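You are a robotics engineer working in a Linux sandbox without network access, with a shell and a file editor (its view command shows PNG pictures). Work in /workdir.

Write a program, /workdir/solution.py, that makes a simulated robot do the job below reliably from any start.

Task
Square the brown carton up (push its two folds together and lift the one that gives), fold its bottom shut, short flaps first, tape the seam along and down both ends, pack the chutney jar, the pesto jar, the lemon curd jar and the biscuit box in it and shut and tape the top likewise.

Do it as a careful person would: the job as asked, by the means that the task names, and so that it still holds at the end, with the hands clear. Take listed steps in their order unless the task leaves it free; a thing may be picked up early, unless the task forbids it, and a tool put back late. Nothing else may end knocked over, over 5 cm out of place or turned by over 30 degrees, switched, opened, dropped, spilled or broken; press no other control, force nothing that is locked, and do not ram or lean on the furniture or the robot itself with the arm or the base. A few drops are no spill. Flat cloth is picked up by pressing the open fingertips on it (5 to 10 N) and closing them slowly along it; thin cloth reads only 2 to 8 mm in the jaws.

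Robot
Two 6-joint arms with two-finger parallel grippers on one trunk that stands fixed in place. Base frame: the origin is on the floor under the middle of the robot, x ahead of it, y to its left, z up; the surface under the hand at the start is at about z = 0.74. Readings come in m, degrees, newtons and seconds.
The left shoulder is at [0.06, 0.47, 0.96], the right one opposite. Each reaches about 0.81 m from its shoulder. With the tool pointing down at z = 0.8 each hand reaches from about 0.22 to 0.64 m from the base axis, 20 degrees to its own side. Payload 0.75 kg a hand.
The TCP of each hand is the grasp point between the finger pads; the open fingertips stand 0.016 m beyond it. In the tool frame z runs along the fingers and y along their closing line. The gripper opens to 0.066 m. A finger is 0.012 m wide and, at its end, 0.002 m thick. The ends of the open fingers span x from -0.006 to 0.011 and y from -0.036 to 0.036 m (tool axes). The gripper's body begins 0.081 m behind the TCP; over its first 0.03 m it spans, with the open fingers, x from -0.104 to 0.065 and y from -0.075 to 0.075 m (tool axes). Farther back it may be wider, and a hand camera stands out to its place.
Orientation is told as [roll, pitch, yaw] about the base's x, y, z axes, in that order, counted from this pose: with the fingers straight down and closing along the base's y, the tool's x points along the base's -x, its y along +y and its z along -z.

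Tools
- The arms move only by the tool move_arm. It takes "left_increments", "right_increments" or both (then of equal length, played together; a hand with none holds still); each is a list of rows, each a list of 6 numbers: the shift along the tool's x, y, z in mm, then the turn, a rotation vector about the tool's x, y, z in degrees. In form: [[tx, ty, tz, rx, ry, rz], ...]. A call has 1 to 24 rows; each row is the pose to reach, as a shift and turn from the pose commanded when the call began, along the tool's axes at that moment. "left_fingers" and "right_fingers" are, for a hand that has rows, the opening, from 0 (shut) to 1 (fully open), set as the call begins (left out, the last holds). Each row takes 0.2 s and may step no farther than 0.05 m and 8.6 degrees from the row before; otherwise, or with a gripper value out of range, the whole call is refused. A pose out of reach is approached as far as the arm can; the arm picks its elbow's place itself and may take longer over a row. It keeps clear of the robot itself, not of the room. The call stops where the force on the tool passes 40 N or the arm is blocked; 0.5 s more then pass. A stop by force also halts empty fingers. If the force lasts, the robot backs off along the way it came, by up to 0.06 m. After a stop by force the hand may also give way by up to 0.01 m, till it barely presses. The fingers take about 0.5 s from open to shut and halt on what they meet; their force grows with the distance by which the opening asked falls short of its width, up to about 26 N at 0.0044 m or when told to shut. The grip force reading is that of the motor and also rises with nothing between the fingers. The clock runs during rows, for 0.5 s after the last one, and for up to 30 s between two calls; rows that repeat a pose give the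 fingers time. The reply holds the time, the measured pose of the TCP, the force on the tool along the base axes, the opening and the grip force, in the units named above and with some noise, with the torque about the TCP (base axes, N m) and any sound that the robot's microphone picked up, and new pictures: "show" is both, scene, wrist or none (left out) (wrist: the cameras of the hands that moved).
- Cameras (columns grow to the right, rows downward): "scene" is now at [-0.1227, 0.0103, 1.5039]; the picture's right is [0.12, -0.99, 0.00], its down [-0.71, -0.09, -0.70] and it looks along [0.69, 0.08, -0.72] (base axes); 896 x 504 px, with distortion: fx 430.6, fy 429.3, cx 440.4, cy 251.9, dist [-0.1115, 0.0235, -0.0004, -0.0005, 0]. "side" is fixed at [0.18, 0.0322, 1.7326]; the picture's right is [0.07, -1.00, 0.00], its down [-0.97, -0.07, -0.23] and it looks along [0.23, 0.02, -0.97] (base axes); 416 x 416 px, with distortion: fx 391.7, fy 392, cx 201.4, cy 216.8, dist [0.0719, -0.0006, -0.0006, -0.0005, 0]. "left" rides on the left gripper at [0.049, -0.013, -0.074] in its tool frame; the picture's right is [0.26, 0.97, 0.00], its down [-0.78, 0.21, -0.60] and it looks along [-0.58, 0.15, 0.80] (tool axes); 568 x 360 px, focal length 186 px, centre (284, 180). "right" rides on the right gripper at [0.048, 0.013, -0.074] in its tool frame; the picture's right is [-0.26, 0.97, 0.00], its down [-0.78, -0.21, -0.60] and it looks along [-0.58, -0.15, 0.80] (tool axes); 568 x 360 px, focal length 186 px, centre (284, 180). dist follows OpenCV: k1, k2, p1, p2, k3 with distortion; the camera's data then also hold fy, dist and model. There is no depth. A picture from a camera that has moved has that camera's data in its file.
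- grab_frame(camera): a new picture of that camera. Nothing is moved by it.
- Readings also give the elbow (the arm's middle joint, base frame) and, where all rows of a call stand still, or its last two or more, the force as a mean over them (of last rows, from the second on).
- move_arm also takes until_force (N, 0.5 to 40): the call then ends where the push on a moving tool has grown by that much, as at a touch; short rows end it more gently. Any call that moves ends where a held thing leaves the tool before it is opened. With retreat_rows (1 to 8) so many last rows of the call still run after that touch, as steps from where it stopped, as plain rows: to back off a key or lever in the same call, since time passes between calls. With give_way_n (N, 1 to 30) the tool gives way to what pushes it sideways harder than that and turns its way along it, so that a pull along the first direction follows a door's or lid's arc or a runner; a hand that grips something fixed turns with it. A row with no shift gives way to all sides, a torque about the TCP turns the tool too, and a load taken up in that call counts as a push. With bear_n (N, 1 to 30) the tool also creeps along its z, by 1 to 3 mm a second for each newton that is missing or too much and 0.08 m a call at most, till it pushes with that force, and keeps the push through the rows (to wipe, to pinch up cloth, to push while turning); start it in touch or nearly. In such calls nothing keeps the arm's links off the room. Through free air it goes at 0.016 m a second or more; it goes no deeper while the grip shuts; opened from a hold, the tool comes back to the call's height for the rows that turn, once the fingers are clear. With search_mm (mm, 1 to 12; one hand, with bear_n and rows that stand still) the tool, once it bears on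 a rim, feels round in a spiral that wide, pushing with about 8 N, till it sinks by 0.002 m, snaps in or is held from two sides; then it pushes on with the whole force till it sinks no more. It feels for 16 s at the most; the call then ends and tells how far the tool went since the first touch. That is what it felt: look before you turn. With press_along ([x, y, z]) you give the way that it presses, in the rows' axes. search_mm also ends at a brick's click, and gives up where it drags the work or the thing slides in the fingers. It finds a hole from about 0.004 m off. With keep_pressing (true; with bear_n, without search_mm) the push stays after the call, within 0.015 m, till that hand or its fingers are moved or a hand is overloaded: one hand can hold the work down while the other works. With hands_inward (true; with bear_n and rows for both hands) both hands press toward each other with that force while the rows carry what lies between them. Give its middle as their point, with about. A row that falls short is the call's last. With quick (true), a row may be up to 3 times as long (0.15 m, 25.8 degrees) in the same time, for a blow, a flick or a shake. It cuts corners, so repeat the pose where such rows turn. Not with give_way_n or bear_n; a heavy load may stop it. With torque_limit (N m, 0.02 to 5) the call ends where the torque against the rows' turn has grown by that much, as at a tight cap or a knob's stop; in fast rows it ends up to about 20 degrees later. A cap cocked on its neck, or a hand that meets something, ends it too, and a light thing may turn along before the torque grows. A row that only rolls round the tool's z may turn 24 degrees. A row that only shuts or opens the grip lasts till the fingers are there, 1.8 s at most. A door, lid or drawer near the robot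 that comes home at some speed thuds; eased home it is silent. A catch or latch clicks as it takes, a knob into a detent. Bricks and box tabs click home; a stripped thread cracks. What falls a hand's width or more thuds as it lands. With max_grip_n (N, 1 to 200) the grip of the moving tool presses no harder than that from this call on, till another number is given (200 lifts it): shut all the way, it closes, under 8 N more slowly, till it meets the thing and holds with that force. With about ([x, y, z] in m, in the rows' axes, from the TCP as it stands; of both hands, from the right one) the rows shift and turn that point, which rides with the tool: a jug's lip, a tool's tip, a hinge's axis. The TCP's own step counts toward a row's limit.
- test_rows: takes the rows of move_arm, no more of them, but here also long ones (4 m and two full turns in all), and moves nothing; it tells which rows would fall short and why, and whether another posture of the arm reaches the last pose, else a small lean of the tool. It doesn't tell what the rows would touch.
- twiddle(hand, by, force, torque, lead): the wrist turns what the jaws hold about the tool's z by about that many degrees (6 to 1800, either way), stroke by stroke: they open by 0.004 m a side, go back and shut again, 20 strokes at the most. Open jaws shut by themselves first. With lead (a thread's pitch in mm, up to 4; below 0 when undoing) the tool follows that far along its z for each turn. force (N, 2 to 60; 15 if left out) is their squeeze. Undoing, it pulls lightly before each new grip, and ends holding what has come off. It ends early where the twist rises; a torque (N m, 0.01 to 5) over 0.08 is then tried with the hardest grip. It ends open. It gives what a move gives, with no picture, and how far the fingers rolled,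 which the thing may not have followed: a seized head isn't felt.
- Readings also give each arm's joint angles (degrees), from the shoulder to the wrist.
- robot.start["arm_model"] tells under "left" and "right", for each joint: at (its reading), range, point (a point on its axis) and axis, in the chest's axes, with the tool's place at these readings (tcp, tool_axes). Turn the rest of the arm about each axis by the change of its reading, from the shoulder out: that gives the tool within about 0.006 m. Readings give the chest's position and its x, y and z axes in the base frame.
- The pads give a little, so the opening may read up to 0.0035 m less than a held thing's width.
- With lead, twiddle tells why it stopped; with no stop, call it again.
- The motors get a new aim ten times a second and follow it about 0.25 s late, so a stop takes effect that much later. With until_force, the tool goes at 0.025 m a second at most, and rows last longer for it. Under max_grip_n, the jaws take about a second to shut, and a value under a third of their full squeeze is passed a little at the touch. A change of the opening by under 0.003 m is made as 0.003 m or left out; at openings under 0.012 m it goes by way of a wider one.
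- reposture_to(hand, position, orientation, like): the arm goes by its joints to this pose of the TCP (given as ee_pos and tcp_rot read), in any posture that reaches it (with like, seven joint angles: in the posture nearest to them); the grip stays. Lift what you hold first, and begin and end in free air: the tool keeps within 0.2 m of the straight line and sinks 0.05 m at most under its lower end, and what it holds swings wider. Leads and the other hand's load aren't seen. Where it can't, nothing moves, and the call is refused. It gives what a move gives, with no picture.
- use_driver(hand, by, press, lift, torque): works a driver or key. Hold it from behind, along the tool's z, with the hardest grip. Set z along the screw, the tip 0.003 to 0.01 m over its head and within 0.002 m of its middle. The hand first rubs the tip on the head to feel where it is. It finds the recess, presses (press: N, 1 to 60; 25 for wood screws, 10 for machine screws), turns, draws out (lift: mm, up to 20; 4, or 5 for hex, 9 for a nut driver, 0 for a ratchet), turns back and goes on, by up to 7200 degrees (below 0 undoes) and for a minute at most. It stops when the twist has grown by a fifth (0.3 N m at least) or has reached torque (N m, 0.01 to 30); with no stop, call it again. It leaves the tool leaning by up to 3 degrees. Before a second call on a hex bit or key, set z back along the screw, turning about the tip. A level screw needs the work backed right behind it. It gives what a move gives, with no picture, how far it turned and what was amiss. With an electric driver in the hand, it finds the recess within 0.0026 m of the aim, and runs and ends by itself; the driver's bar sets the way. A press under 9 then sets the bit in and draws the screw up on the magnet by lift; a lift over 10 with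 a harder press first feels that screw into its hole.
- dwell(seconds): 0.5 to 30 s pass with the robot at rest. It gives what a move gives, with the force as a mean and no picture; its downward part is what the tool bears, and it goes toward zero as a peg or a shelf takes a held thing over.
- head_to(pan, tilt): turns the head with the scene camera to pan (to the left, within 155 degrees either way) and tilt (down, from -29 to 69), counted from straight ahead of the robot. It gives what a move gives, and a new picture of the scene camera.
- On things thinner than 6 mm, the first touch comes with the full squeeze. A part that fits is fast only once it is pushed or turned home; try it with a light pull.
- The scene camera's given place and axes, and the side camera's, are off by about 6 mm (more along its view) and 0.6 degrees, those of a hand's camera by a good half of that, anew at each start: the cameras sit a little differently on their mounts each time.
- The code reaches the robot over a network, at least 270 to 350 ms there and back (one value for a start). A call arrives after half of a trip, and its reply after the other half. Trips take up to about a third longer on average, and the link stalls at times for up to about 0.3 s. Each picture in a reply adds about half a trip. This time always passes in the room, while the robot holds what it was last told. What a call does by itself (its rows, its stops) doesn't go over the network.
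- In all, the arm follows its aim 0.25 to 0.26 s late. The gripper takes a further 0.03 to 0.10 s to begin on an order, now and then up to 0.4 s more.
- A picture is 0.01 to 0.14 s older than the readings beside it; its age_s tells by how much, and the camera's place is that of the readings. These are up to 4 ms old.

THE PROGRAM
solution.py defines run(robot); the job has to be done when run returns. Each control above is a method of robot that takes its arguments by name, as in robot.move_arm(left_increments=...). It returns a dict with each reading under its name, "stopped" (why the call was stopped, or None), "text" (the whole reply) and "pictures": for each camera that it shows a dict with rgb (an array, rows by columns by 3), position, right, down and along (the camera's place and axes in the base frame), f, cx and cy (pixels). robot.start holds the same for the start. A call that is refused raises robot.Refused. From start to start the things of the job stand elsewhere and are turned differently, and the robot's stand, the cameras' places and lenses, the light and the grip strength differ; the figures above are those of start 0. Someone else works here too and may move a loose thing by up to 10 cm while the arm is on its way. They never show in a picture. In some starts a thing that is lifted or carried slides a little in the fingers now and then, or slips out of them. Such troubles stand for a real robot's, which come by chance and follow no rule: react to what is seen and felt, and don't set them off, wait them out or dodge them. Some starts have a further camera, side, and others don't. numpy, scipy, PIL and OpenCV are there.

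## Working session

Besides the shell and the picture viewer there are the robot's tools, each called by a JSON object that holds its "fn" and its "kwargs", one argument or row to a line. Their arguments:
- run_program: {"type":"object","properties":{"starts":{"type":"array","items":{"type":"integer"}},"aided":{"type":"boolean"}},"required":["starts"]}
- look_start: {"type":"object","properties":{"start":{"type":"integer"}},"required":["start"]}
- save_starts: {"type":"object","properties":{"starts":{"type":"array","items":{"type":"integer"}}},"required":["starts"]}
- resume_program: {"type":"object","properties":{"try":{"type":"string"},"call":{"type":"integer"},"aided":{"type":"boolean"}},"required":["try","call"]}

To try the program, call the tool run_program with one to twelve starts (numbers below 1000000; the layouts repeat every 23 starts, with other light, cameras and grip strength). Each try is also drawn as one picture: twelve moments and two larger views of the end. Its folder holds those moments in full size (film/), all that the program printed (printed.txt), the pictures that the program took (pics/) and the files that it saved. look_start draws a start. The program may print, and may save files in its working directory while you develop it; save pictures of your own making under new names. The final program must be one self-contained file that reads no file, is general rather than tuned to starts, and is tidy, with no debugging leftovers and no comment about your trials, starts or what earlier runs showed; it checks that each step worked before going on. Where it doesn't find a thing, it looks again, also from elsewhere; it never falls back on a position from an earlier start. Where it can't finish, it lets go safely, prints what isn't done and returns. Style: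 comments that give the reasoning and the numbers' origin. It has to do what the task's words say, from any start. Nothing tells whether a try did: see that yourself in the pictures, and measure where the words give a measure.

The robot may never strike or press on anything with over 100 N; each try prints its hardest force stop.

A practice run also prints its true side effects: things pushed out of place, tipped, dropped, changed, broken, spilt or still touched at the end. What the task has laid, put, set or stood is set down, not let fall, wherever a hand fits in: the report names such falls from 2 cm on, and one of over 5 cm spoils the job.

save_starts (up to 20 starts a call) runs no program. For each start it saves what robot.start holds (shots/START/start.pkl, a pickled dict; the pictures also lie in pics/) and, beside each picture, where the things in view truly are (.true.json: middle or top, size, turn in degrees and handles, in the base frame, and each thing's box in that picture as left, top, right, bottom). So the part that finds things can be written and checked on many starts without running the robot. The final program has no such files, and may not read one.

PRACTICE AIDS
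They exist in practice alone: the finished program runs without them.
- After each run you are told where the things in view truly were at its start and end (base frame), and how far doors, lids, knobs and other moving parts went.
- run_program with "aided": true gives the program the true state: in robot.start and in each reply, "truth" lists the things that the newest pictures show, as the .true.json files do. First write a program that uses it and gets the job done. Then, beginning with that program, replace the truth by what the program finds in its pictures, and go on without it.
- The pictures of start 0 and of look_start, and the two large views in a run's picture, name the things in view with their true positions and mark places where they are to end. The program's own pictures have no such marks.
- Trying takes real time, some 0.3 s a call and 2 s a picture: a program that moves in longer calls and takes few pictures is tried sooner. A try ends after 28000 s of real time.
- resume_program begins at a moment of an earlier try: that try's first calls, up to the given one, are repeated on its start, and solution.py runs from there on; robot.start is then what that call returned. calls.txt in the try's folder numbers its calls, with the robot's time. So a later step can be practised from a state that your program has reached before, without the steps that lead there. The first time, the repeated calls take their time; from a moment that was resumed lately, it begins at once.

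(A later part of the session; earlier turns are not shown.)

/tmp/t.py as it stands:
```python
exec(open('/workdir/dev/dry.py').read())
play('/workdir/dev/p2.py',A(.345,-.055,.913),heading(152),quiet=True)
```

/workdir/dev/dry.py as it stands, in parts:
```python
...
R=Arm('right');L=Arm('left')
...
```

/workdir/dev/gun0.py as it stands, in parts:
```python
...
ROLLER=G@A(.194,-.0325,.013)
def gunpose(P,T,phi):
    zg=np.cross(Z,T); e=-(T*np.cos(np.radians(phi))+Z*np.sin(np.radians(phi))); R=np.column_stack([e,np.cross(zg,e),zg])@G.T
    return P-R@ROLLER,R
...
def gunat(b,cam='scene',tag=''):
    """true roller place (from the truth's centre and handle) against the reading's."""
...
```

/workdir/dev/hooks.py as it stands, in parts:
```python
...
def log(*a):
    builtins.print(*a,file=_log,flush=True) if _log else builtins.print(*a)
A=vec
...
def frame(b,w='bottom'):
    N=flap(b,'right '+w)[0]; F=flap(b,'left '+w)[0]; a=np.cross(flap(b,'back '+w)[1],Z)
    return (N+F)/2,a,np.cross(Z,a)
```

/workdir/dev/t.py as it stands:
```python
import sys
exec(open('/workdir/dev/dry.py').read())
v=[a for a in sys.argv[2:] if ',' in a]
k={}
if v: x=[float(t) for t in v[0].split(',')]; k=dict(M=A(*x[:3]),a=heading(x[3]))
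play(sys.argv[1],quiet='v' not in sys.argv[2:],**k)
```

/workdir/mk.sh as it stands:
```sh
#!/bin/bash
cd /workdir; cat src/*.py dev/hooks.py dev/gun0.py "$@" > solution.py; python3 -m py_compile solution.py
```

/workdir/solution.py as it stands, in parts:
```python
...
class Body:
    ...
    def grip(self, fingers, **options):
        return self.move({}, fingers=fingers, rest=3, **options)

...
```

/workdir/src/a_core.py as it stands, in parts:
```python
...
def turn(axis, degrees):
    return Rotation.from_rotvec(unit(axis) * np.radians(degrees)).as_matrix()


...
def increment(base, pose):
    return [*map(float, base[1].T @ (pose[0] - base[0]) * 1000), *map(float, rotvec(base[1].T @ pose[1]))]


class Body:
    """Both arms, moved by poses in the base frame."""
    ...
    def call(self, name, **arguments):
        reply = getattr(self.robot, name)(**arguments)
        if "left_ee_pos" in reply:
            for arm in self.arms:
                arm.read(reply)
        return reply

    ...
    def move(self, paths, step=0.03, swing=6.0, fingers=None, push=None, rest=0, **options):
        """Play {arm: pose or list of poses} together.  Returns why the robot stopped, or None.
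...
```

View /workdir/v/m.png

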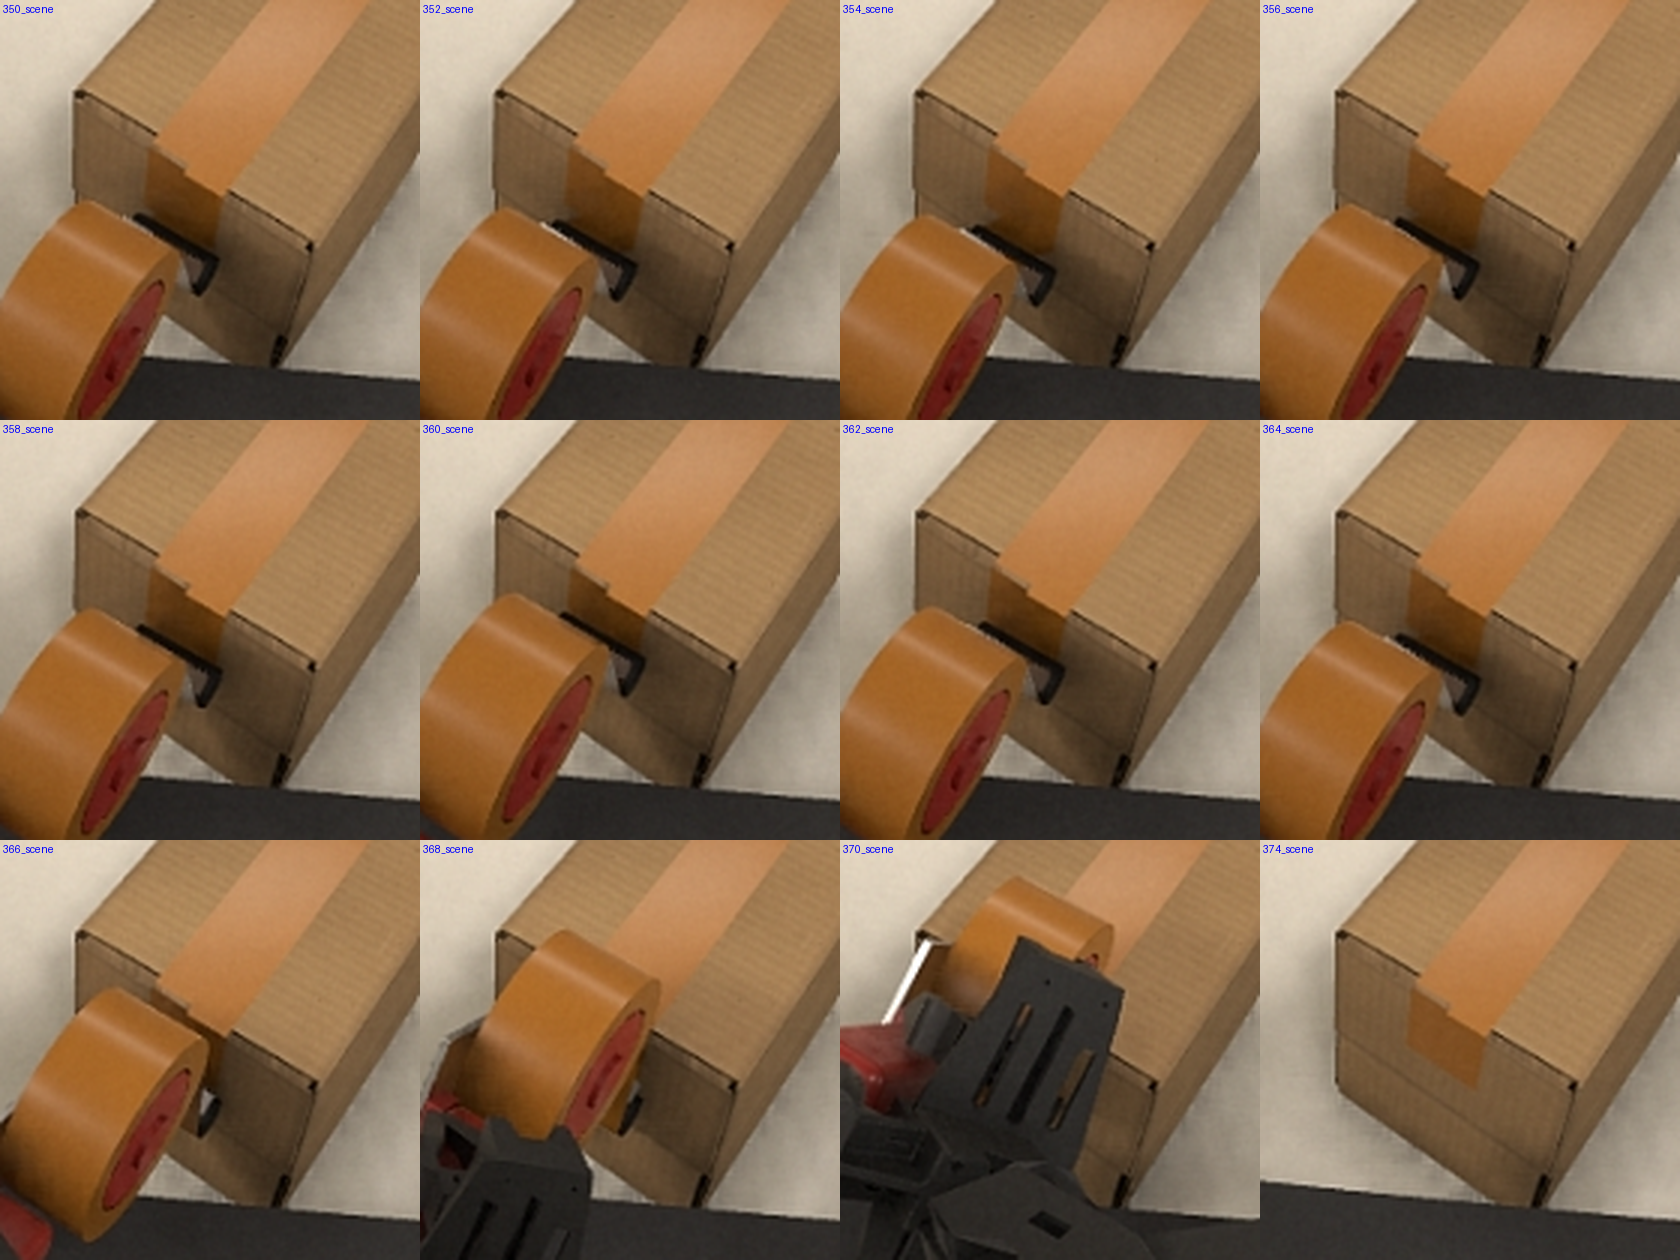

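```bash
cd /workdir && python3 dev/mont.py 084 scene 3 4 420,290,560,430 -7:; grep -n "heard" -B3 -A1 runs/080_start0/calls.txt | head -30; tail -5 runs/080_start0/calls.txt | cut -c1-300
```

```text
/workdir/runs/084_start0 7 (1680, 840)
277 384.7 s grab_frame
278 386.8 s move_arm
279 387.1 s grab_frame
280 388.9 s move_arm
281 389.3 s grab_frame
```

View /workdir/v/m.png

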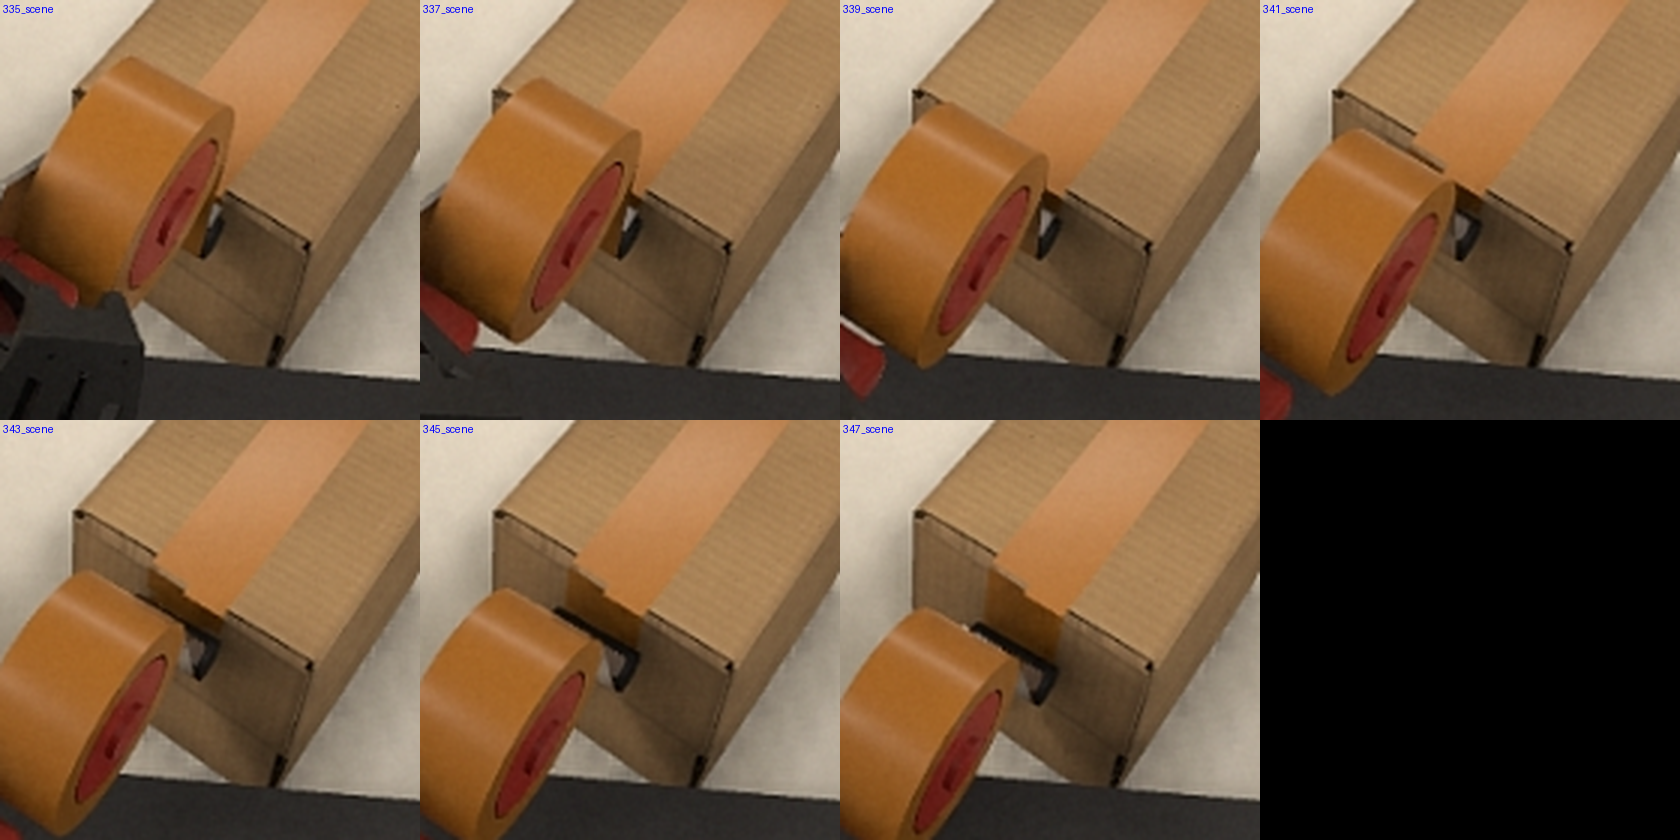

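```bash
cd /workdir
cat > dev/q9.py <<'E'
def run(robot):
    b=Body(robot,resume=("080",277)); L,R=b.arms; R.nose=ROLLER
    M,a,s=frame(b); top=M+Z*.006; O=top-b.extra.get('d',0)
    def at(x,z,phi): return gunpose(O+a*x+Z*z,a,phi)
    b.move({R:at(.096,-.02,30)},step=.005,push={R:-a*5}); gunat(b,tag='wall')
    for phi in (27,24,21,18,15,12,9):
        b.move({R:at(.096,-.015,phi)},step=.005,swing=2); log('back',phi,b.n)
        b.move({R:at(.096,-.045,phi)},step=.005,swing=2); gunat(b,tag=phi); t=b.T['red tape gun']; d=A(*t['handles'][0])-t['centre']; log('true phi',np.degrees(np.arctan2(d[2],d@a))+11)
    for z in(-.86,):
        for phi in (25,20,15,10,5):
            p=gunpose(O+a*.115+Z*(-.074-.04),a,phi); log(phi,b.call('test_rows',right_increments=[increment(R.sent,p)])['text'][:200])
E
./mk.sh dev/q9.py
```

```text
(no output)
```

{"fn": "resume_program", "kwargs": {
  "try": "080_start0",
  "call": 277,
  "aided": true
}}

```text
start 0: the program ran to its end; ended at 420 s after 28 calls; force stops 0; side effects: carton front bottom is still touched; tape gun is still touched; picture: runs/086_start0/film.png
truly, at the start (base frame, m): brown carton middle [0.358, 0.006, 0.742], turned -72.0 degrees; chutney jar middle [0.684, 0.192, 0.778], turned 73.0 degrees; brown carton inside top [0.316, -0.008, 0.818], turned -72.0 degrees; pesto jar middle [0.605, 0.204, 0.778], turned 82.0 degrees; lemon curd jar middle [0.526, 0.217, 0.778], turned 91.0 degrees; biscuit box middle [0.447, 0.229, 0.774], turned 81.0 degrees; brown carton back bottom flap middle [0.319, -0.164, 0.751], turned to 0.0 degrees (shut 90.0, open 0.0); brown carton back wall middle [0.404, -0.137, 0.751], turned to 178.0 degrees (shut 90.0, open 0.0); brown carton front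 bottom flap middle [0.274, -0.021, 0.742], turned to 0.0 degrees (shut 90.0, open 0.0); brown carton left bottom flap middle [0.27, 0.004, 0.748], turned to 0.0 degrees (shut 90.0, open 0.0); brown carton left wall middle [0.351, 0.03, 0.748], turned to 2.0 degrees (shut 90.0, open 0.0); brown carton back top flap middle [0.488, -0.11, 0.751], turned to 0.0 degrees (shut 90.0, open 0.0); brown carton front top flap middle [0.443, 0.033, 0.742], turned to 0.0 degrees (shut 90.0, open 0.0); brown carton left top flap middle [0.432, 0.055, 0.748], turned to 0.0 degrees (shut 90.0, open 0.0); pantry tray middle [0.558, 0.212, 0.746], turned 81.0 degrees
truly, at the end (base frame, m): brown carton middle [0.374, 0.004, 0.866], turned 150.0 degrees; chutney jar middle [0.684, 0.192, 0.778], turned 73.0 degrees; brown carton inside top [0.336, -0.063, 0.911], turned 150.0 degrees; pesto jar middle [0.605, 0.204, 0.778], turned 82.0 degrees; lemon curd jar middle [0.526, 0.217, 0.778], turned 91.0 degrees; biscuit box middle [0.447, 0.229, 0.774], turned 81.0 degrees; brown carton front bottom flap middle [0.355, -0.029, 0.918], turned to 89.4 degrees (shut 90.0, open 0.0); brown carton left bottom flap middle [0.389, -0.092, 0.913], turned to 89.8 degrees (shut 90.0, open 0.0); red tape gun middle [0.118, 0.057, 0.944], turned -28.0 degrees; brown carton left wall middle [0.421, -0.113, 0.866], turned to 87.6 degrees (shut 90.0, open 0.0); brown carton back bottom flap middle [0.311, -0.093, 0.917], turned to 90.1 degrees (shut 90.0, open 0.0); brown carton right bottom flap middle [0.277, -0.03, 0.913], turned to 89.8 degrees (shut 90.0, open 0.0); brown carton front top flap middle [0.375, 0.004, 0.778], turned to -0.2 degrees (shut 90.0, open 0.0); brown carton back wall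 middle [0.291, -0.126, 0.866], turned to 92.4 degrees (shut 90.0, open 0.0); brown carton right wall middle [0.245, -0.009, 0.866], turned to 87.6 degrees (shut 90.0, open 0.0); brown carton back top flap middle [0.292, -0.124, 0.778], turned to 2.9 degrees (shut 90.0, open 0.0)
truly, parts that move: brown carton back bottom flap turns from 90 (shut) to 0 (open) degrees: 0 at the start, 0 to 90.2 on the way, 90.1 at the end; brown carton back wall turns from 90 (shut) to 0 (open) degrees: 178 at the start, 92.4 to 178 on the way, 92.4 at the end; brown carton front bottom flap turns from 90 (shut) to 0 (open) degrees: 0 at the start, 0 to 89.4 on the way, 89.4 at the end; brown carton left bottom flap turns from 90 (shut) to 0 (open) degrees: 0 at the start, 0 to 89.9 on the way, 89.8 at the end; brown carton left wall turns from 90 (shut) to 0 (open) degrees: 2 at the start, 2 to 87.6 on the way, 87.6 at the end; brown carton back top flap turns from 90 (shut) to 0 (open) degrees: 0 at the start, 0 to 3.5 on the way, 2.9 at the end; brown carton front top flap turns from 90 (shut) to 0 (open) degrees: 0 at the start, -0.2 to 0 on the way, -0.2 at the end; brown carton left top flap turns from 90 (shut) to 0 (open) degrees: 0 at the start, 0 to 0 on the way, 0 at the end
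```

```bash
cd /workdir && ./L | cut -c1-230
```

```text
/workdir/runs/086_start0/ 05:25
   gun wall #279 roller [ 0.23  -0.001  0.894] minus read [-4. 24. -3.] lag [ 2.  5. 12.] F [-3.  3. -1.] yaw -27.0 91  {} []
back 27 280
   gun 27 #282 roller [0.231 0.001 0.867] minus read [-6. 26. -5.] lag [ 0.  4. 11.] F [-4.  3. -1.] yaw -27.0 91  {} []
true phi 30.804128019524715
back 24 283
   gun 24 #285 roller [0.231 0.    0.867] minus read [-5. 26. -4.] lag [ 0.  4. 11.] F [-3.  2. -1.] yaw -27.0 91  {} []
true phi 27.509729618073354
back 21 286
   gun 21 #288 roller [ 0.231 -0.001  0.866] minus read [-5. 25. -6.] lag [ 0.  5. 11.] F [-3.  2. -1.] yaw -28.0 91  {} []
true phi 24.968590558256384
back 18 289
   gun 18 #291 roller [ 0.231 -0.002  0.867] minus read [-5. 23. -4.] lag [ 0.  4. 12.] F [-3.  3. -1.] yaw -27.0 91  {} []
true phi 21.26894025295166
back 15 292
  [293] heard: rip
   gun 15 #294 roller [ 0.231 -0.     0.868] minus read [-6. 24. -5.] lag [-0.  4. 10.] F [-3.  2. -2.] yaw -27.0 90  {} []
true phi 18.327131439255172
  [295] heard: rip
back 12 295
  [296] heard: rip
   gun 12 #297 roller [ 0.231 -0.002  0.864] minus read [-5. 23. -8.] lag [ 0.  4. 11.] F [-2.  3. -2.] yaw -27.0 90  {} []
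true phi 15.829021841961545
back 9 298
  [299] heard: rip
   gun 9 #300 roller [ 0.231 -0.002  0.866] minus read [-5. 23. -5.] lag [ 1.  5. 11.] F [-1. -2. -1.] yaw -28.0 90  {} []
true phi 12.209942301430804
  [301] every row is in reach
25 every row is in reach
  [302] every row is in reach
20 every row is in reach
  [303] every row is in reach
15 every row is in reach
  [304] right hand would fall short: row 1 (row 1: the arm would meet the robot's body; short by 0.026 m and 1.0 degrees; no clear posture reaches the last pose from here; it does with the t
10 right hand would fall short: row 1 (row 1: the arm would meet the robot's body; short by 0.026 m and 1.0 degrees; no clear posture reaches the last pose from here; it does with the tool t
  [305] right hand would fall short: row 1 (row 1: the arm would meet the robot's body; short by 0.047 m and 2.0 degrees; no clear posture reaches the last pose from here; it does with the t
5 right hand would fall short: row 1 (row 1: the arm would meet the robot's body; short by 0.047 m and 2.0 degrees; no clear posture reaches the last pose from here; it does with the tool tu
```

```bash
cd /workdir
cat > dev/q9.py <<'E'
def run(robot):
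    b=Body(robot,resume=("086",300)); L,R=b.arms; R.nose=ROLLER
    M,a,s=frame(b); top=M+Z*.006; O=top-b.extra.get('d',0)
    def at(x,z,phi,rho=0,y=0):
        P=O+a*x+Z*z+s*y; p,Rm=gunpose(P,a,phi); T=turn(a,rho); return P+T@(p-P),T@Rm
    def sweep(tag,x=.096,phi=9,**k):
        b.move({R:at(x,-.045,phi,**k)},step=.005,swing=2); log(tag)
        b.move({R:[at(x,-.008,phi,**k),at(x,-.045,phi,**k)]},step=.005); gunat(b,tag=tag)
    for rho in (10,18,26,34): sweep('rho%d'%rho,rho=rho)
    for y in (.012,.02,.028,-.012,-.02,-.028): sweep('y%.3f'%y,y=y)
    for x in (.102,.107,.112,.117): sweep('x%.3f'%x,x=x)
E
UP=.006 python3 dev/t.py dev/q9.py;./mk.sh dev/q9.py
```

```text
rho10
rho18
rho26
rho34
y0.012
y0.020
y0.028
y-0.012
y-0.020
y-0.028
x0.102
x0.107
x0.112
x0.117
```

{"fn": "resume_program", "kwargs": {
  "try": "086_start0",
  "call": 300,
  "aided": true
}}

```text
start 0: the program ran to its end; ended at 506 s after 42 calls; force stops 0; side effects: carton front bottom is still touched; tape gun is still touched; tape gun does not stay where it was left; picture: runs/087_start0/film.png
truly, at the start (base frame, m): brown carton middle [0.358, 0.006, 0.742], turned -72.0 degrees; chutney jar middle [0.684, 0.192, 0.778], turned 73.0 degrees; brown carton inside top [0.316, -0.008, 0.818], turned -72.0 degrees; pesto jar middle [0.605, 0.204, 0.778], turned 82.0 degrees; lemon curd jar middle [0.526, 0.217, 0.778], turned 91.0 degrees; biscuit box middle [0.447, 0.229, 0.774], turned 81.0 degrees; brown carton back bottom flap middle [0.319, -0.164, 0.751], turned to 0.0 degrees (shut 90.0, open 0.0); brown carton back wall middle [0.404, -0.137, 0.751], turned to 178.0 degrees (shut 90.0, open 0.0); brown carton front bottom flap middle [0.274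, -0.021, 0.742], turned to 0.0 degrees (shut 90.0, open 0.0); brown carton left bottom flap middle [0.27, 0.004, 0.748], turned to 0.0 degrees (shut 90.0, open 0.0); brown carton left wall middle [0.351, 0.03, 0.748], turned to 2.0 degrees (shut 90.0, open 0.0); brown carton back top flap middle [0.488, -0.11, 0.751], turned to 0.0 degrees (shut 90.0, open 0.0); brown carton front top flap middle [0.443, 0.033, 0.742], turned to 0.0 degrees (shut 90.0, open 0.0); brown carton left top flap middle [0.432, 0.055, 0.748], turned to 0.0 degrees (shut 90.0, open 0.0); pantry tray middle [0.558, 0.212, 0.746], turned 81.0 degrees
truly, at the end (base frame, m): brown carton middle [0.375, 0.002, 0.866], turned 150.0 degrees; chutney jar middle [0.684, 0.192, 0.778], turned 73.0 degrees; brown carton inside top [0.337, -0.064, 0.911], turned 150.0 degrees; pesto jar middle [0.605, 0.204, 0.778], turned 82.0 degrees; lemon curd jar middle [0.526, 0.217, 0.778], turned 91.0 degrees; biscuit box middle [0.447, 0.229, 0.774], turned 81.0 degrees; brown carton front bottom flap middle [0.356, -0.031, 0.917], turned to 89.5 degrees (shut 90.0, open 0.0); brown carton left bottom flap middle [0.39, -0.093, 0.913], turned to 89.7 degrees (shut 90.0, open 0.0); red tape gun middle [0.116, 0.065, 0.944], turned -28.0 degrees; brown carton left wall middle [0.423, -0.113, 0.866], turned to 87.7 degrees (shut 90.0, open 0.0); brown carton back bottom flap middle [0.312, -0.095, 0.917], turned to 89.9 degrees (shut 90.0, open 0.0); brown carton right bottom flap middle [0.278, -0.033, 0.913], turned to 89.7 degrees (shut 90.0, open 0.0); brown carton front top flap middle [0.374, 0.002, 0.778], turned to 0.0 degrees (shut 90.0, open 0.0); brown carton back wall middle [0.294, -0.128, 0.866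], turned to 92.3 degrees (shut 90.0, open 0.0); brown carton right wall middle [0.245, -0.013, 0.866], turned to 87.7 degrees (shut 90.0, open 0.0); brown carton back top flap middle [0.294, -0.127, 0.778], turned to 1.9 degrees (shut 90.0, open 0.0)
truly, parts that move: brown carton back bottom flap turns from 90 (shut) to 0 (open) degrees: 0 at the start, 0 to 90.2 on the way, 89.9 at the end; brown carton back wall turns from 90 (shut) to 0 (open) degrees: 178 at the start, 92.3 to 178 on the way, 92.3 at the end; brown carton front bottom flap turns from 90 (shut) to 0 (open) degrees: 0 at the start, 0 to 89.5 on the way, 89.5 at the end; brown carton left bottom flap turns from 90 (shut) to 0 (open) degrees: 0 at the start, 0 to 89.9 on the way, 89.7 at the end; brown carton left wall turns from 90 (shut) to 0 (open) degrees: 2 at the start, 2 to 87.7 on the way, 87.7 at the end; brown carton back top flap turns from 90 (shut) to 0 (open) degrees: 0 at the start, 0 to 3.5 on the way, 1.9 at the end; brown carton front top flap turns from 90 (shut) to 0 (open) degrees: 0 at the start, -0.2 to 0 on the way, 0 at the end; brown carton left top flap turns from 90 (shut) to 0 (open) degrees: 0 at the start, 0 to 0 on the way, 0 at the end
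```

```bash
cd /workdir && ./L | cut -c1-130
```

```text
/workdir/runs/087_start0/ 05:30
rho10
  [302] heard: rip, rip
   gun rho10 #303 roller [ 0.23  -0.004  0.863] minus read [-5. 22. -7.] lag [ 2.  3. 12.] F [-5.  3. -1.] yaw -29.0 81  {} []
rho18
  [305] heard: rip
   gun rho18 #306 roller [ 0.232 -0.001  0.858] minus read [ -2.  25. -12.] lag [ 3.  4. 12.] F [-4. -0. -1.] yaw -30.0 72  {} []
rho26
   gun rho26 #309 roller [ 0.229 -0.005  0.859] minus read [ -5.  21. -12.] lag [ 3.  3. 11.] F [-5.  3. -0.] yaw -31.0 64  {} []
rho34
   gun rho34 #312 roller [ 0.229 -0.006  0.86 ] minus read [ -4.  19. -12.] lag [ 4.  3. 11.] F [-5.  1. -1.] yaw -33.0 56  {} []
y0.012
   gun y0.012 #315 roller [ 0.23  -0.006  0.863] minus read [-2. 30. -9.] lag [-1.  4. 11.] F [-3. -0. -2.] yaw -25.0 89  {} []
y0.020
   gun y0.020 #318 roller [ 0.225 -0.014  0.863] minus read [ -2.  30. -10.] lag [-0.  4. 10.] F [-3.  2. -1.] yaw -26.0 89  {} []
y0.028
   gun y0.028 #321 roller [ 0.22  -0.021  0.861] minus read [ -3.  30. -11.] lag [-1.  4. 11.] F [-4.  1. -1.] yaw -25.0 89  {} []
y-0.012
   gun y-0.012 #324 roller [0.242 0.013 0.862] minus read [-2. 30. -8.] lag [-1.  5. 13.] F [-2. -3. -1.] yaw -26.0 90  {} []
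y-0.020
   gun y-0.020 #327 roller [0.245 0.02  0.862] minus read [-4. 29. -9.] lag [-2.  4. 12.] F [-4.  3. -1.] yaw -26.0 90  {} []
y-0.028
   gun y-0.028 #330 roller [0.25  0.026 0.862] minus read [-4. 28. -9.] lag [-3.  4. 11.] F [-3.  2. -0.] yaw -26.0 90  {} []
x0.102
   gun x0.102 #333 roller [ 0.234 -0.     0.863] minus read [-4. 27. -9.] lag [-6.  8. 10.] F [-1.  1. -1.] yaw -27.0 89  {} []
x0.107
   gun x0.107 #336 roller [0.234 0.    0.865] minus read [-3. 27. -8.] lag [-10.  10.  10.] F [-1.  0. -2.] yaw -28.0 89  {} []
x0.112
   gun x0.112 #339 roller [0.231 0.002 0.863] minus read [-3. 27. -9.] lag [-11.  11.  11.] F [ 0. -4. -1.] yaw -28.0 89  {} []
x0.117
   gun x0.117 #342 roller [0.227 0.006 0.862] minus read [-3. 28. -9.] lag [-10.  11.  11.] F [-0.  0. -2.] yaw -28.0 89  {} []
```

```bash
cd /workdir && python3 dev/mont.py 087 scene 3 4 420,290,560,430 -15:-3
```

```text
/workdir/runs/087_start0 12 (1680, 1260)
```

View /workdir/v/m.png

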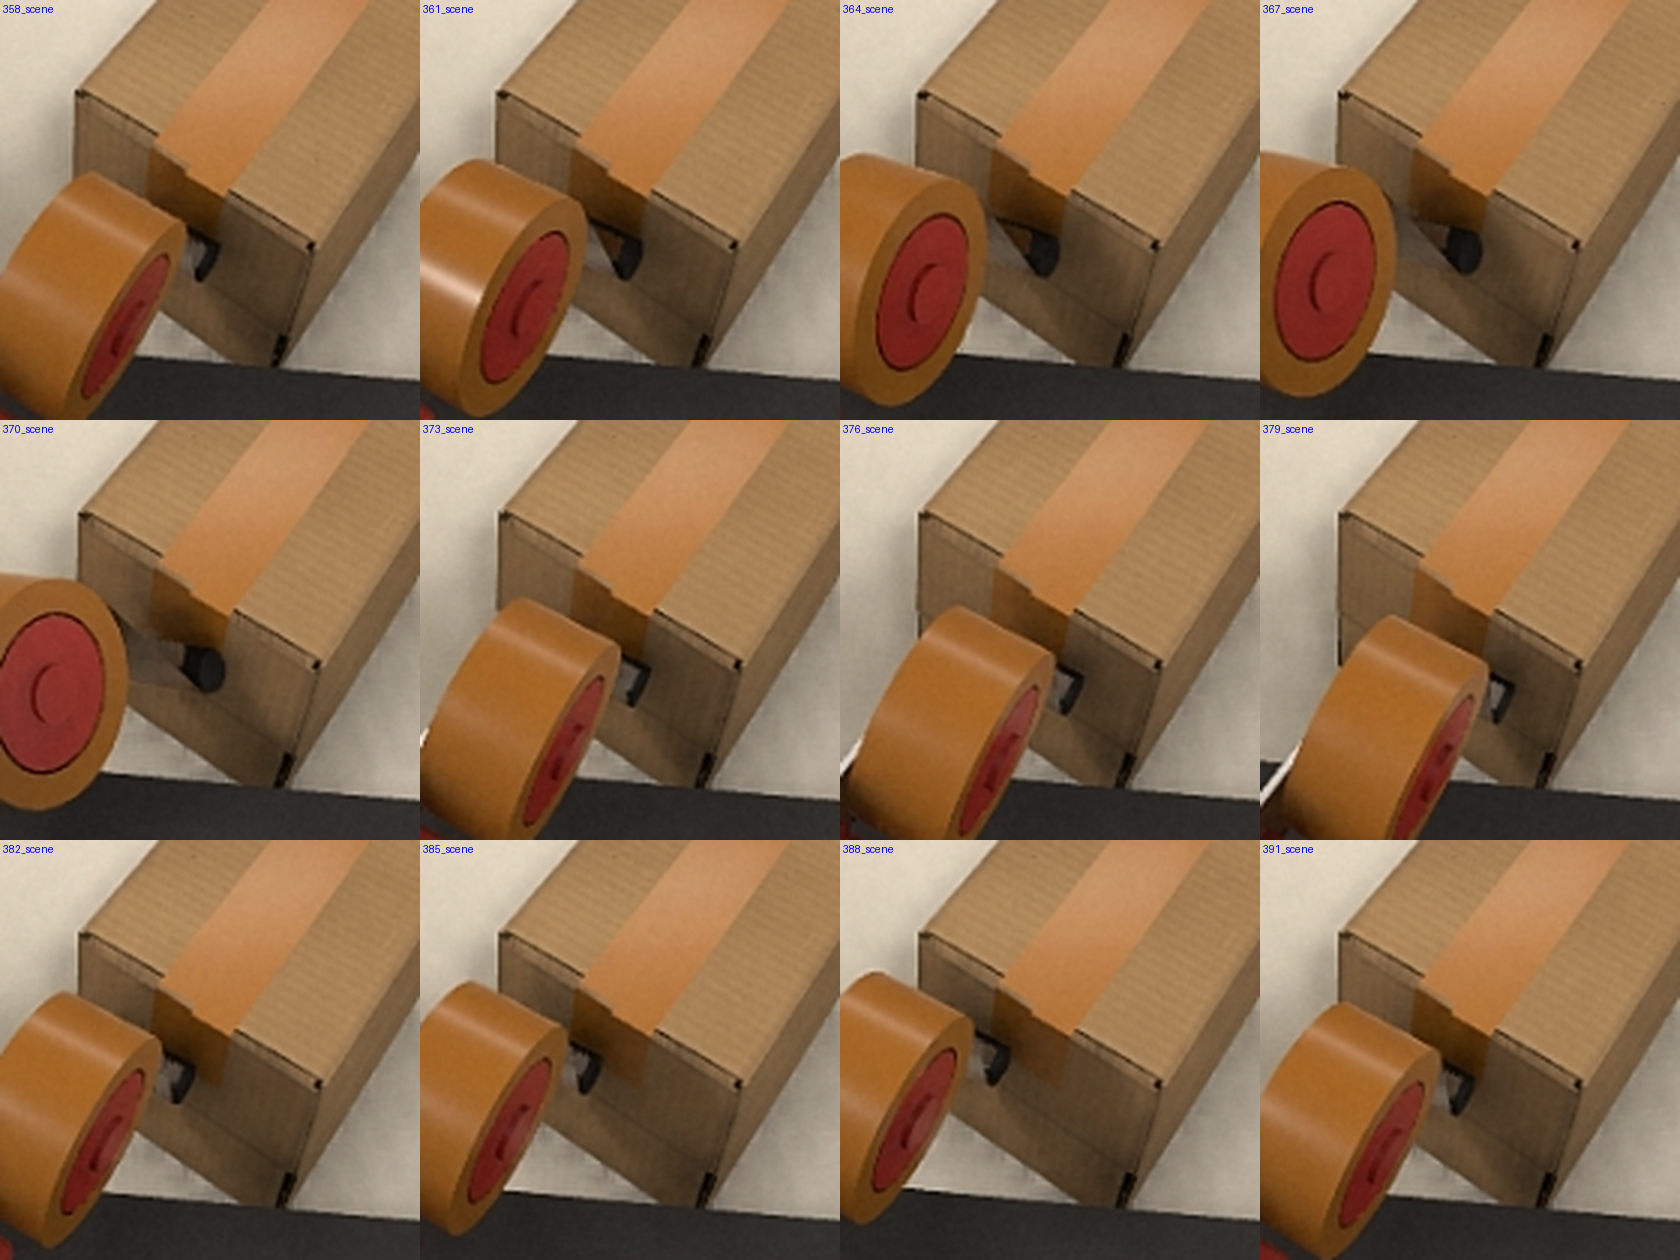

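```bash
cd /workdir
ls runs/071_start0; grep -n "def run" -A22 runs/071_start0/solution.py 2>/dev/null | head -40; grep -ln "slide" dev/*.py; ./L 071 | head -40; ./L 070 | tail -32
```

```text
calls.txt
film
film.png
hist.pkl
log.txt
pics
printed.txt
solution.py
581:def run(robot):
582-    b=Body(robot,resume=("070",138)); L,R=b.arms
583-    M,a,s=frame(b)
584-    slide(b,R,M+s*.018); b.st('slid'); b.ang(); b.grab('right')
585-    b.move({L:[L.shifted(Z*.03+a*.02),L.shifted(Z*.11+a*.08)]},push={L:0*Z}); b.st('straddle'); b.ang(); b.grab('right')
586-    M,a,s=frame(b); Lc=M-s*.0767+Z*.004; Rc=M+s*.0767+Z*.004
587-    def left(g,r=.06,l=60): return tips_at(on_flap(Lc,-s,g,r)+turn(np.cross(-s,Z),g)@-s*.006,tool_axes(s*np.sin(np.radians(l))-Z*np.cos(np.radians(l)),Z))
588-    b.move({L:L.shifted(Y*.12+Z*.02)})
589-    b.travel({L:L.postures((left(-35)[0]+Z*.04-s*.01,left(0)[1]))[0]})
590-    b.place({L:left(-32)}); b.ang()
591-    for g in (0,15,30,45,60):
592-        b.move({L:left(g)},step=.01,push={L:turn(np.cross(-s,Z),g)@s*3}); b.st(g); b.ang()
593-    if b.T['brown carton front bottom flap']['now']<35: return
594-    b.move({R:R.shifted(Z*.1+s*.02)},push={R:0*Z}); b.ang('off')
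595-    for g in (75,90,97):
596-        b.move({L:left(g,l=50)},step=.01,push={L:turn(np.cross(-s,Z),g)@s*4}); b.st(g); b.ang()
/workdir/runs/071_start0/ 05:34
slid #144 l tip[ 0.304 -0.023  0.908] lag[-3. -2.  5.] F[-0.  1.  5.] g0.0000 r tip[ 0.339 -0.071  0.916] lag[ 1. -0.  1.] F[ 7. 10.  2.] g0.0659
 #145 frB=-14 leB=88 lw=88 riB=105 | c [0.376, 0.009, 0.866] 149.0 90 
straddle #147 l tip[0.229 0.01  1.023] lag[ 1.  2. -0.] F[ 1. -2. -3.] g0.0000 r tip[ 0.339 -0.071  0.916] lag[1. 0. 1.] F[6. 9. 3.] g0.0659
 #148 frB=-14 leB=88 lw=88 riB=90 | c [0.375, 0.009, 0.866] 149.0 90 
 #154 frB=-11 leB=87 lw=87 riB=88 | c [0.418, -0.032, 0.866] 123.0 90 
0 #155 l tip[0.377 0.015 0.978] lag[-2.  0. -1.] F[ 3.  1. -4.] g0.0000 r tip[ 0.338 -0.071  0.919] lag[ 1.  0. -2.] F[2. 3. 3.] g0.0659
 #156 leB=87 lw=87 riB=88 | c [0.404, -0.024, 0.867] 128.0 90 
15 #157 l tip[0.369 0.002 0.979] lag[-1.  0. -3.] F[-6.  7.  0.] g0.0000 r tip[ 0.337 -0.071  0.919] lag[ 2. -0. -2.] F[2. 3. 3.] g0.0659
 #158 frB=10 leB=87 lw=88 riB=88 | c [0.4, -0.023, 0.867] 129.0 90 
30 #159 l tip[ 0.366 -0.009  0.972] lag[-6. -2.  0.] F[-2.  6.  0.] g0.0000 r tip[ 0.337 -0.07   0.919] lag[ 3. -0. -2.] F[0. 3. 2.] g0.0659
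 #160 frB=16 leB=86 lw=88 riB=88 | c [0.395, -0.023, 0.866] 131.0 90 
45 #161 l tip[ 0.364 -0.017  0.964] lag[-11.  -6.  -1.] F[-4. 10.  2.] g0.0000 r tip[ 0.337 -0.071  0.919] lag[ 3.  0. -2.] F[1. 2. 3.] g0.0659
 #162 baT=3 frB=15 leB=86 lw=88 riB=88 | c [0.387, -0.023, 0.866] 134.0 90 
60 #163 l tip[ 0.367 -0.024  0.952] lag[-19.  -9.  -0.] F[4. 2. 4.] g0.0000 r tip[ 0.337 -0.072  0.918] lag[ 3.  1. -1.] F[-0.  0.  3.] g0.0657
 #164 baT=3 frB=12 leB=87 lw=88 riB=89 | c [0.378, -0.027, 0.866] 137.0 90 
 #88 lw=98 | c [0.301, 0.03, 0.887] -173.0 96 
 #92 baB=-3 frB=-9 lw=84 | c [0.317, 0.038, 0.877] -169.0 92 
moved #94 frB=-9 lw=84 | c [0.398, 0.009, 0.867] 150.0 89 
S0 #99 frB=-9 lw=84 | c [0.398, 0.01, 0.866] 150.0 90 
pinched #103 r tip[ 0.453 -0.09   0.949] lag[-1. -2. -2.] F[-1. -1.  3.] g0.0025
 #104 frB=-9 lw=84 | c [0.394, 0.011, 0.867] 152.0 90 
bent #105 r tip[ 0.434 -0.078  0.94 ] lag[-1.  0. -1.] F[ 0. -1.  3.] g0.0025
 #106 frB=-9 leB=40 lw=83 | c [0.391, 0.013, 0.867] 152.0 90 
bent #107 r tip[ 0.44  -0.079  0.946] lag[-0. -4. -2.] F[ 2.  4. -4.] g0.0025
 #108 frB=-9 leB=25 lw=83 | c [0.39, 0.014, 0.868] 153.0 90 
left #111 frB=-9 leB=18 lw=83 | c [0.391, 0.013, 0.866] 153.0 90 
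pinched #115 r tip[0.268 0.008 0.947] lag[-2. -1.  0.] F[-4. -8.  1.] g0.0025
 #116 frB=-9 leB=18 lw=82 | c [0.387, 0.021, 0.866] 155.0 90 
bent #117 r tip[ 0.287 -0.003  0.946] lag[-1. -2. -8.] F[1. 2. 9.] g0.0025
 #118 baB=-4 frB=-9 leB=18 lw=82 riB=38 | c [0.387, 0.019, 0.866] 157.0 90 
bent #119 r tip[0.28  0.    0.948] lag[-2. -1. -4.] F[ 1.  1. -2.] g0.0025
 #120 frB=-9 leB=18 lw=82 riB=22 | c [0.388, 0.02, 0.866] 157.0 90 
left #123 frB=-9 leB=18 lw=82 riB=17 | c [0.388, 0.02, 0.866] 157.0 90 
== MARK S1 123
 #127 l tip[ 0.258 -0.006  0.962] lag[-0. -0.  1.] F[-1. -2.  2.] g0.0000 r tip[ 0.397 -0.084  0.972] lag[-0.  1.  0.] F[ 1. -1. -2.] g0.0659
 #128 frB=-9 leB=18 lw=82 riB=17 | c [0.388, 0.02, 0.866] 157.0 90 
25 #129 l tip[ 0.275 -0.014  0.959] lag[-1. -0. -0.] F[-6. 10.  2.] g0.0000 r tip[ 0.38  -0.075  0.966] lag[ 1. -2.  2.] F[12. 10.  2.] g0.0659
 #130 frB=-9 leB=32 lw=81 riB=28 | c [0.391, 0.016, 0.866] 156.0 90 
45 #131 l tip[ 0.285 -0.024  0.95 ] lag[ 4.  3. -4.] F[-6. 10.  6.] g0.0000 r tip[ 0.369 -0.072  0.956] lag[-2.  2.  0.] F[12.  9.  4.] g0.0659
 #132 baB=-6 baT=3 frB=-9 leB=47 lw=81 riB=45 | c [0.39, 0.013, 0.866] 156.0 90 
60 #133 l tip[ 0.29  -0.03   0.943] lag[  8.   6. -10.] F[-8. 11. 12.] g0.0000 r tip[ 0.362 -0.07   0.945] lag[-4.  3. -1.] F[9. 7. 5.] g0.0659
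 #134 baB=-11 baT=5 frB=-12 leB=59 lw=81 riB=57 | c [0.39, 0.01, 0.866] 156.0 90 
75 #135 l tip[ 0.298 -0.032  0.935] lag[  4.   6. -17.] F[-4.  3. 19.] g0.0000 r tip[ 0.359 -0.07   0.933] lag[-6.  6. -2.] F[7. 4. 8.] g0.0655
 #136 baB=-10 baT=5 frB=-14 leB=73 lw=84 riB=70 | c [0.39, 0.01, 0.866] 156.0 90 
88 #137 l tip[ 0.304 -0.025  0.912] lag[-3. -1.  1.] F[ 0. -1.  6.] g0.0000 r tip[ 0.357 -0.069  0.914] lag[-6.  5.  3.] F[3. 0. 6.] g0.0659
 #138 frB=-14 leB=90 lw=87 riB=105 | c [0.387, 0.011, 0.866] 152.0 90 
== MARK S2 139
```

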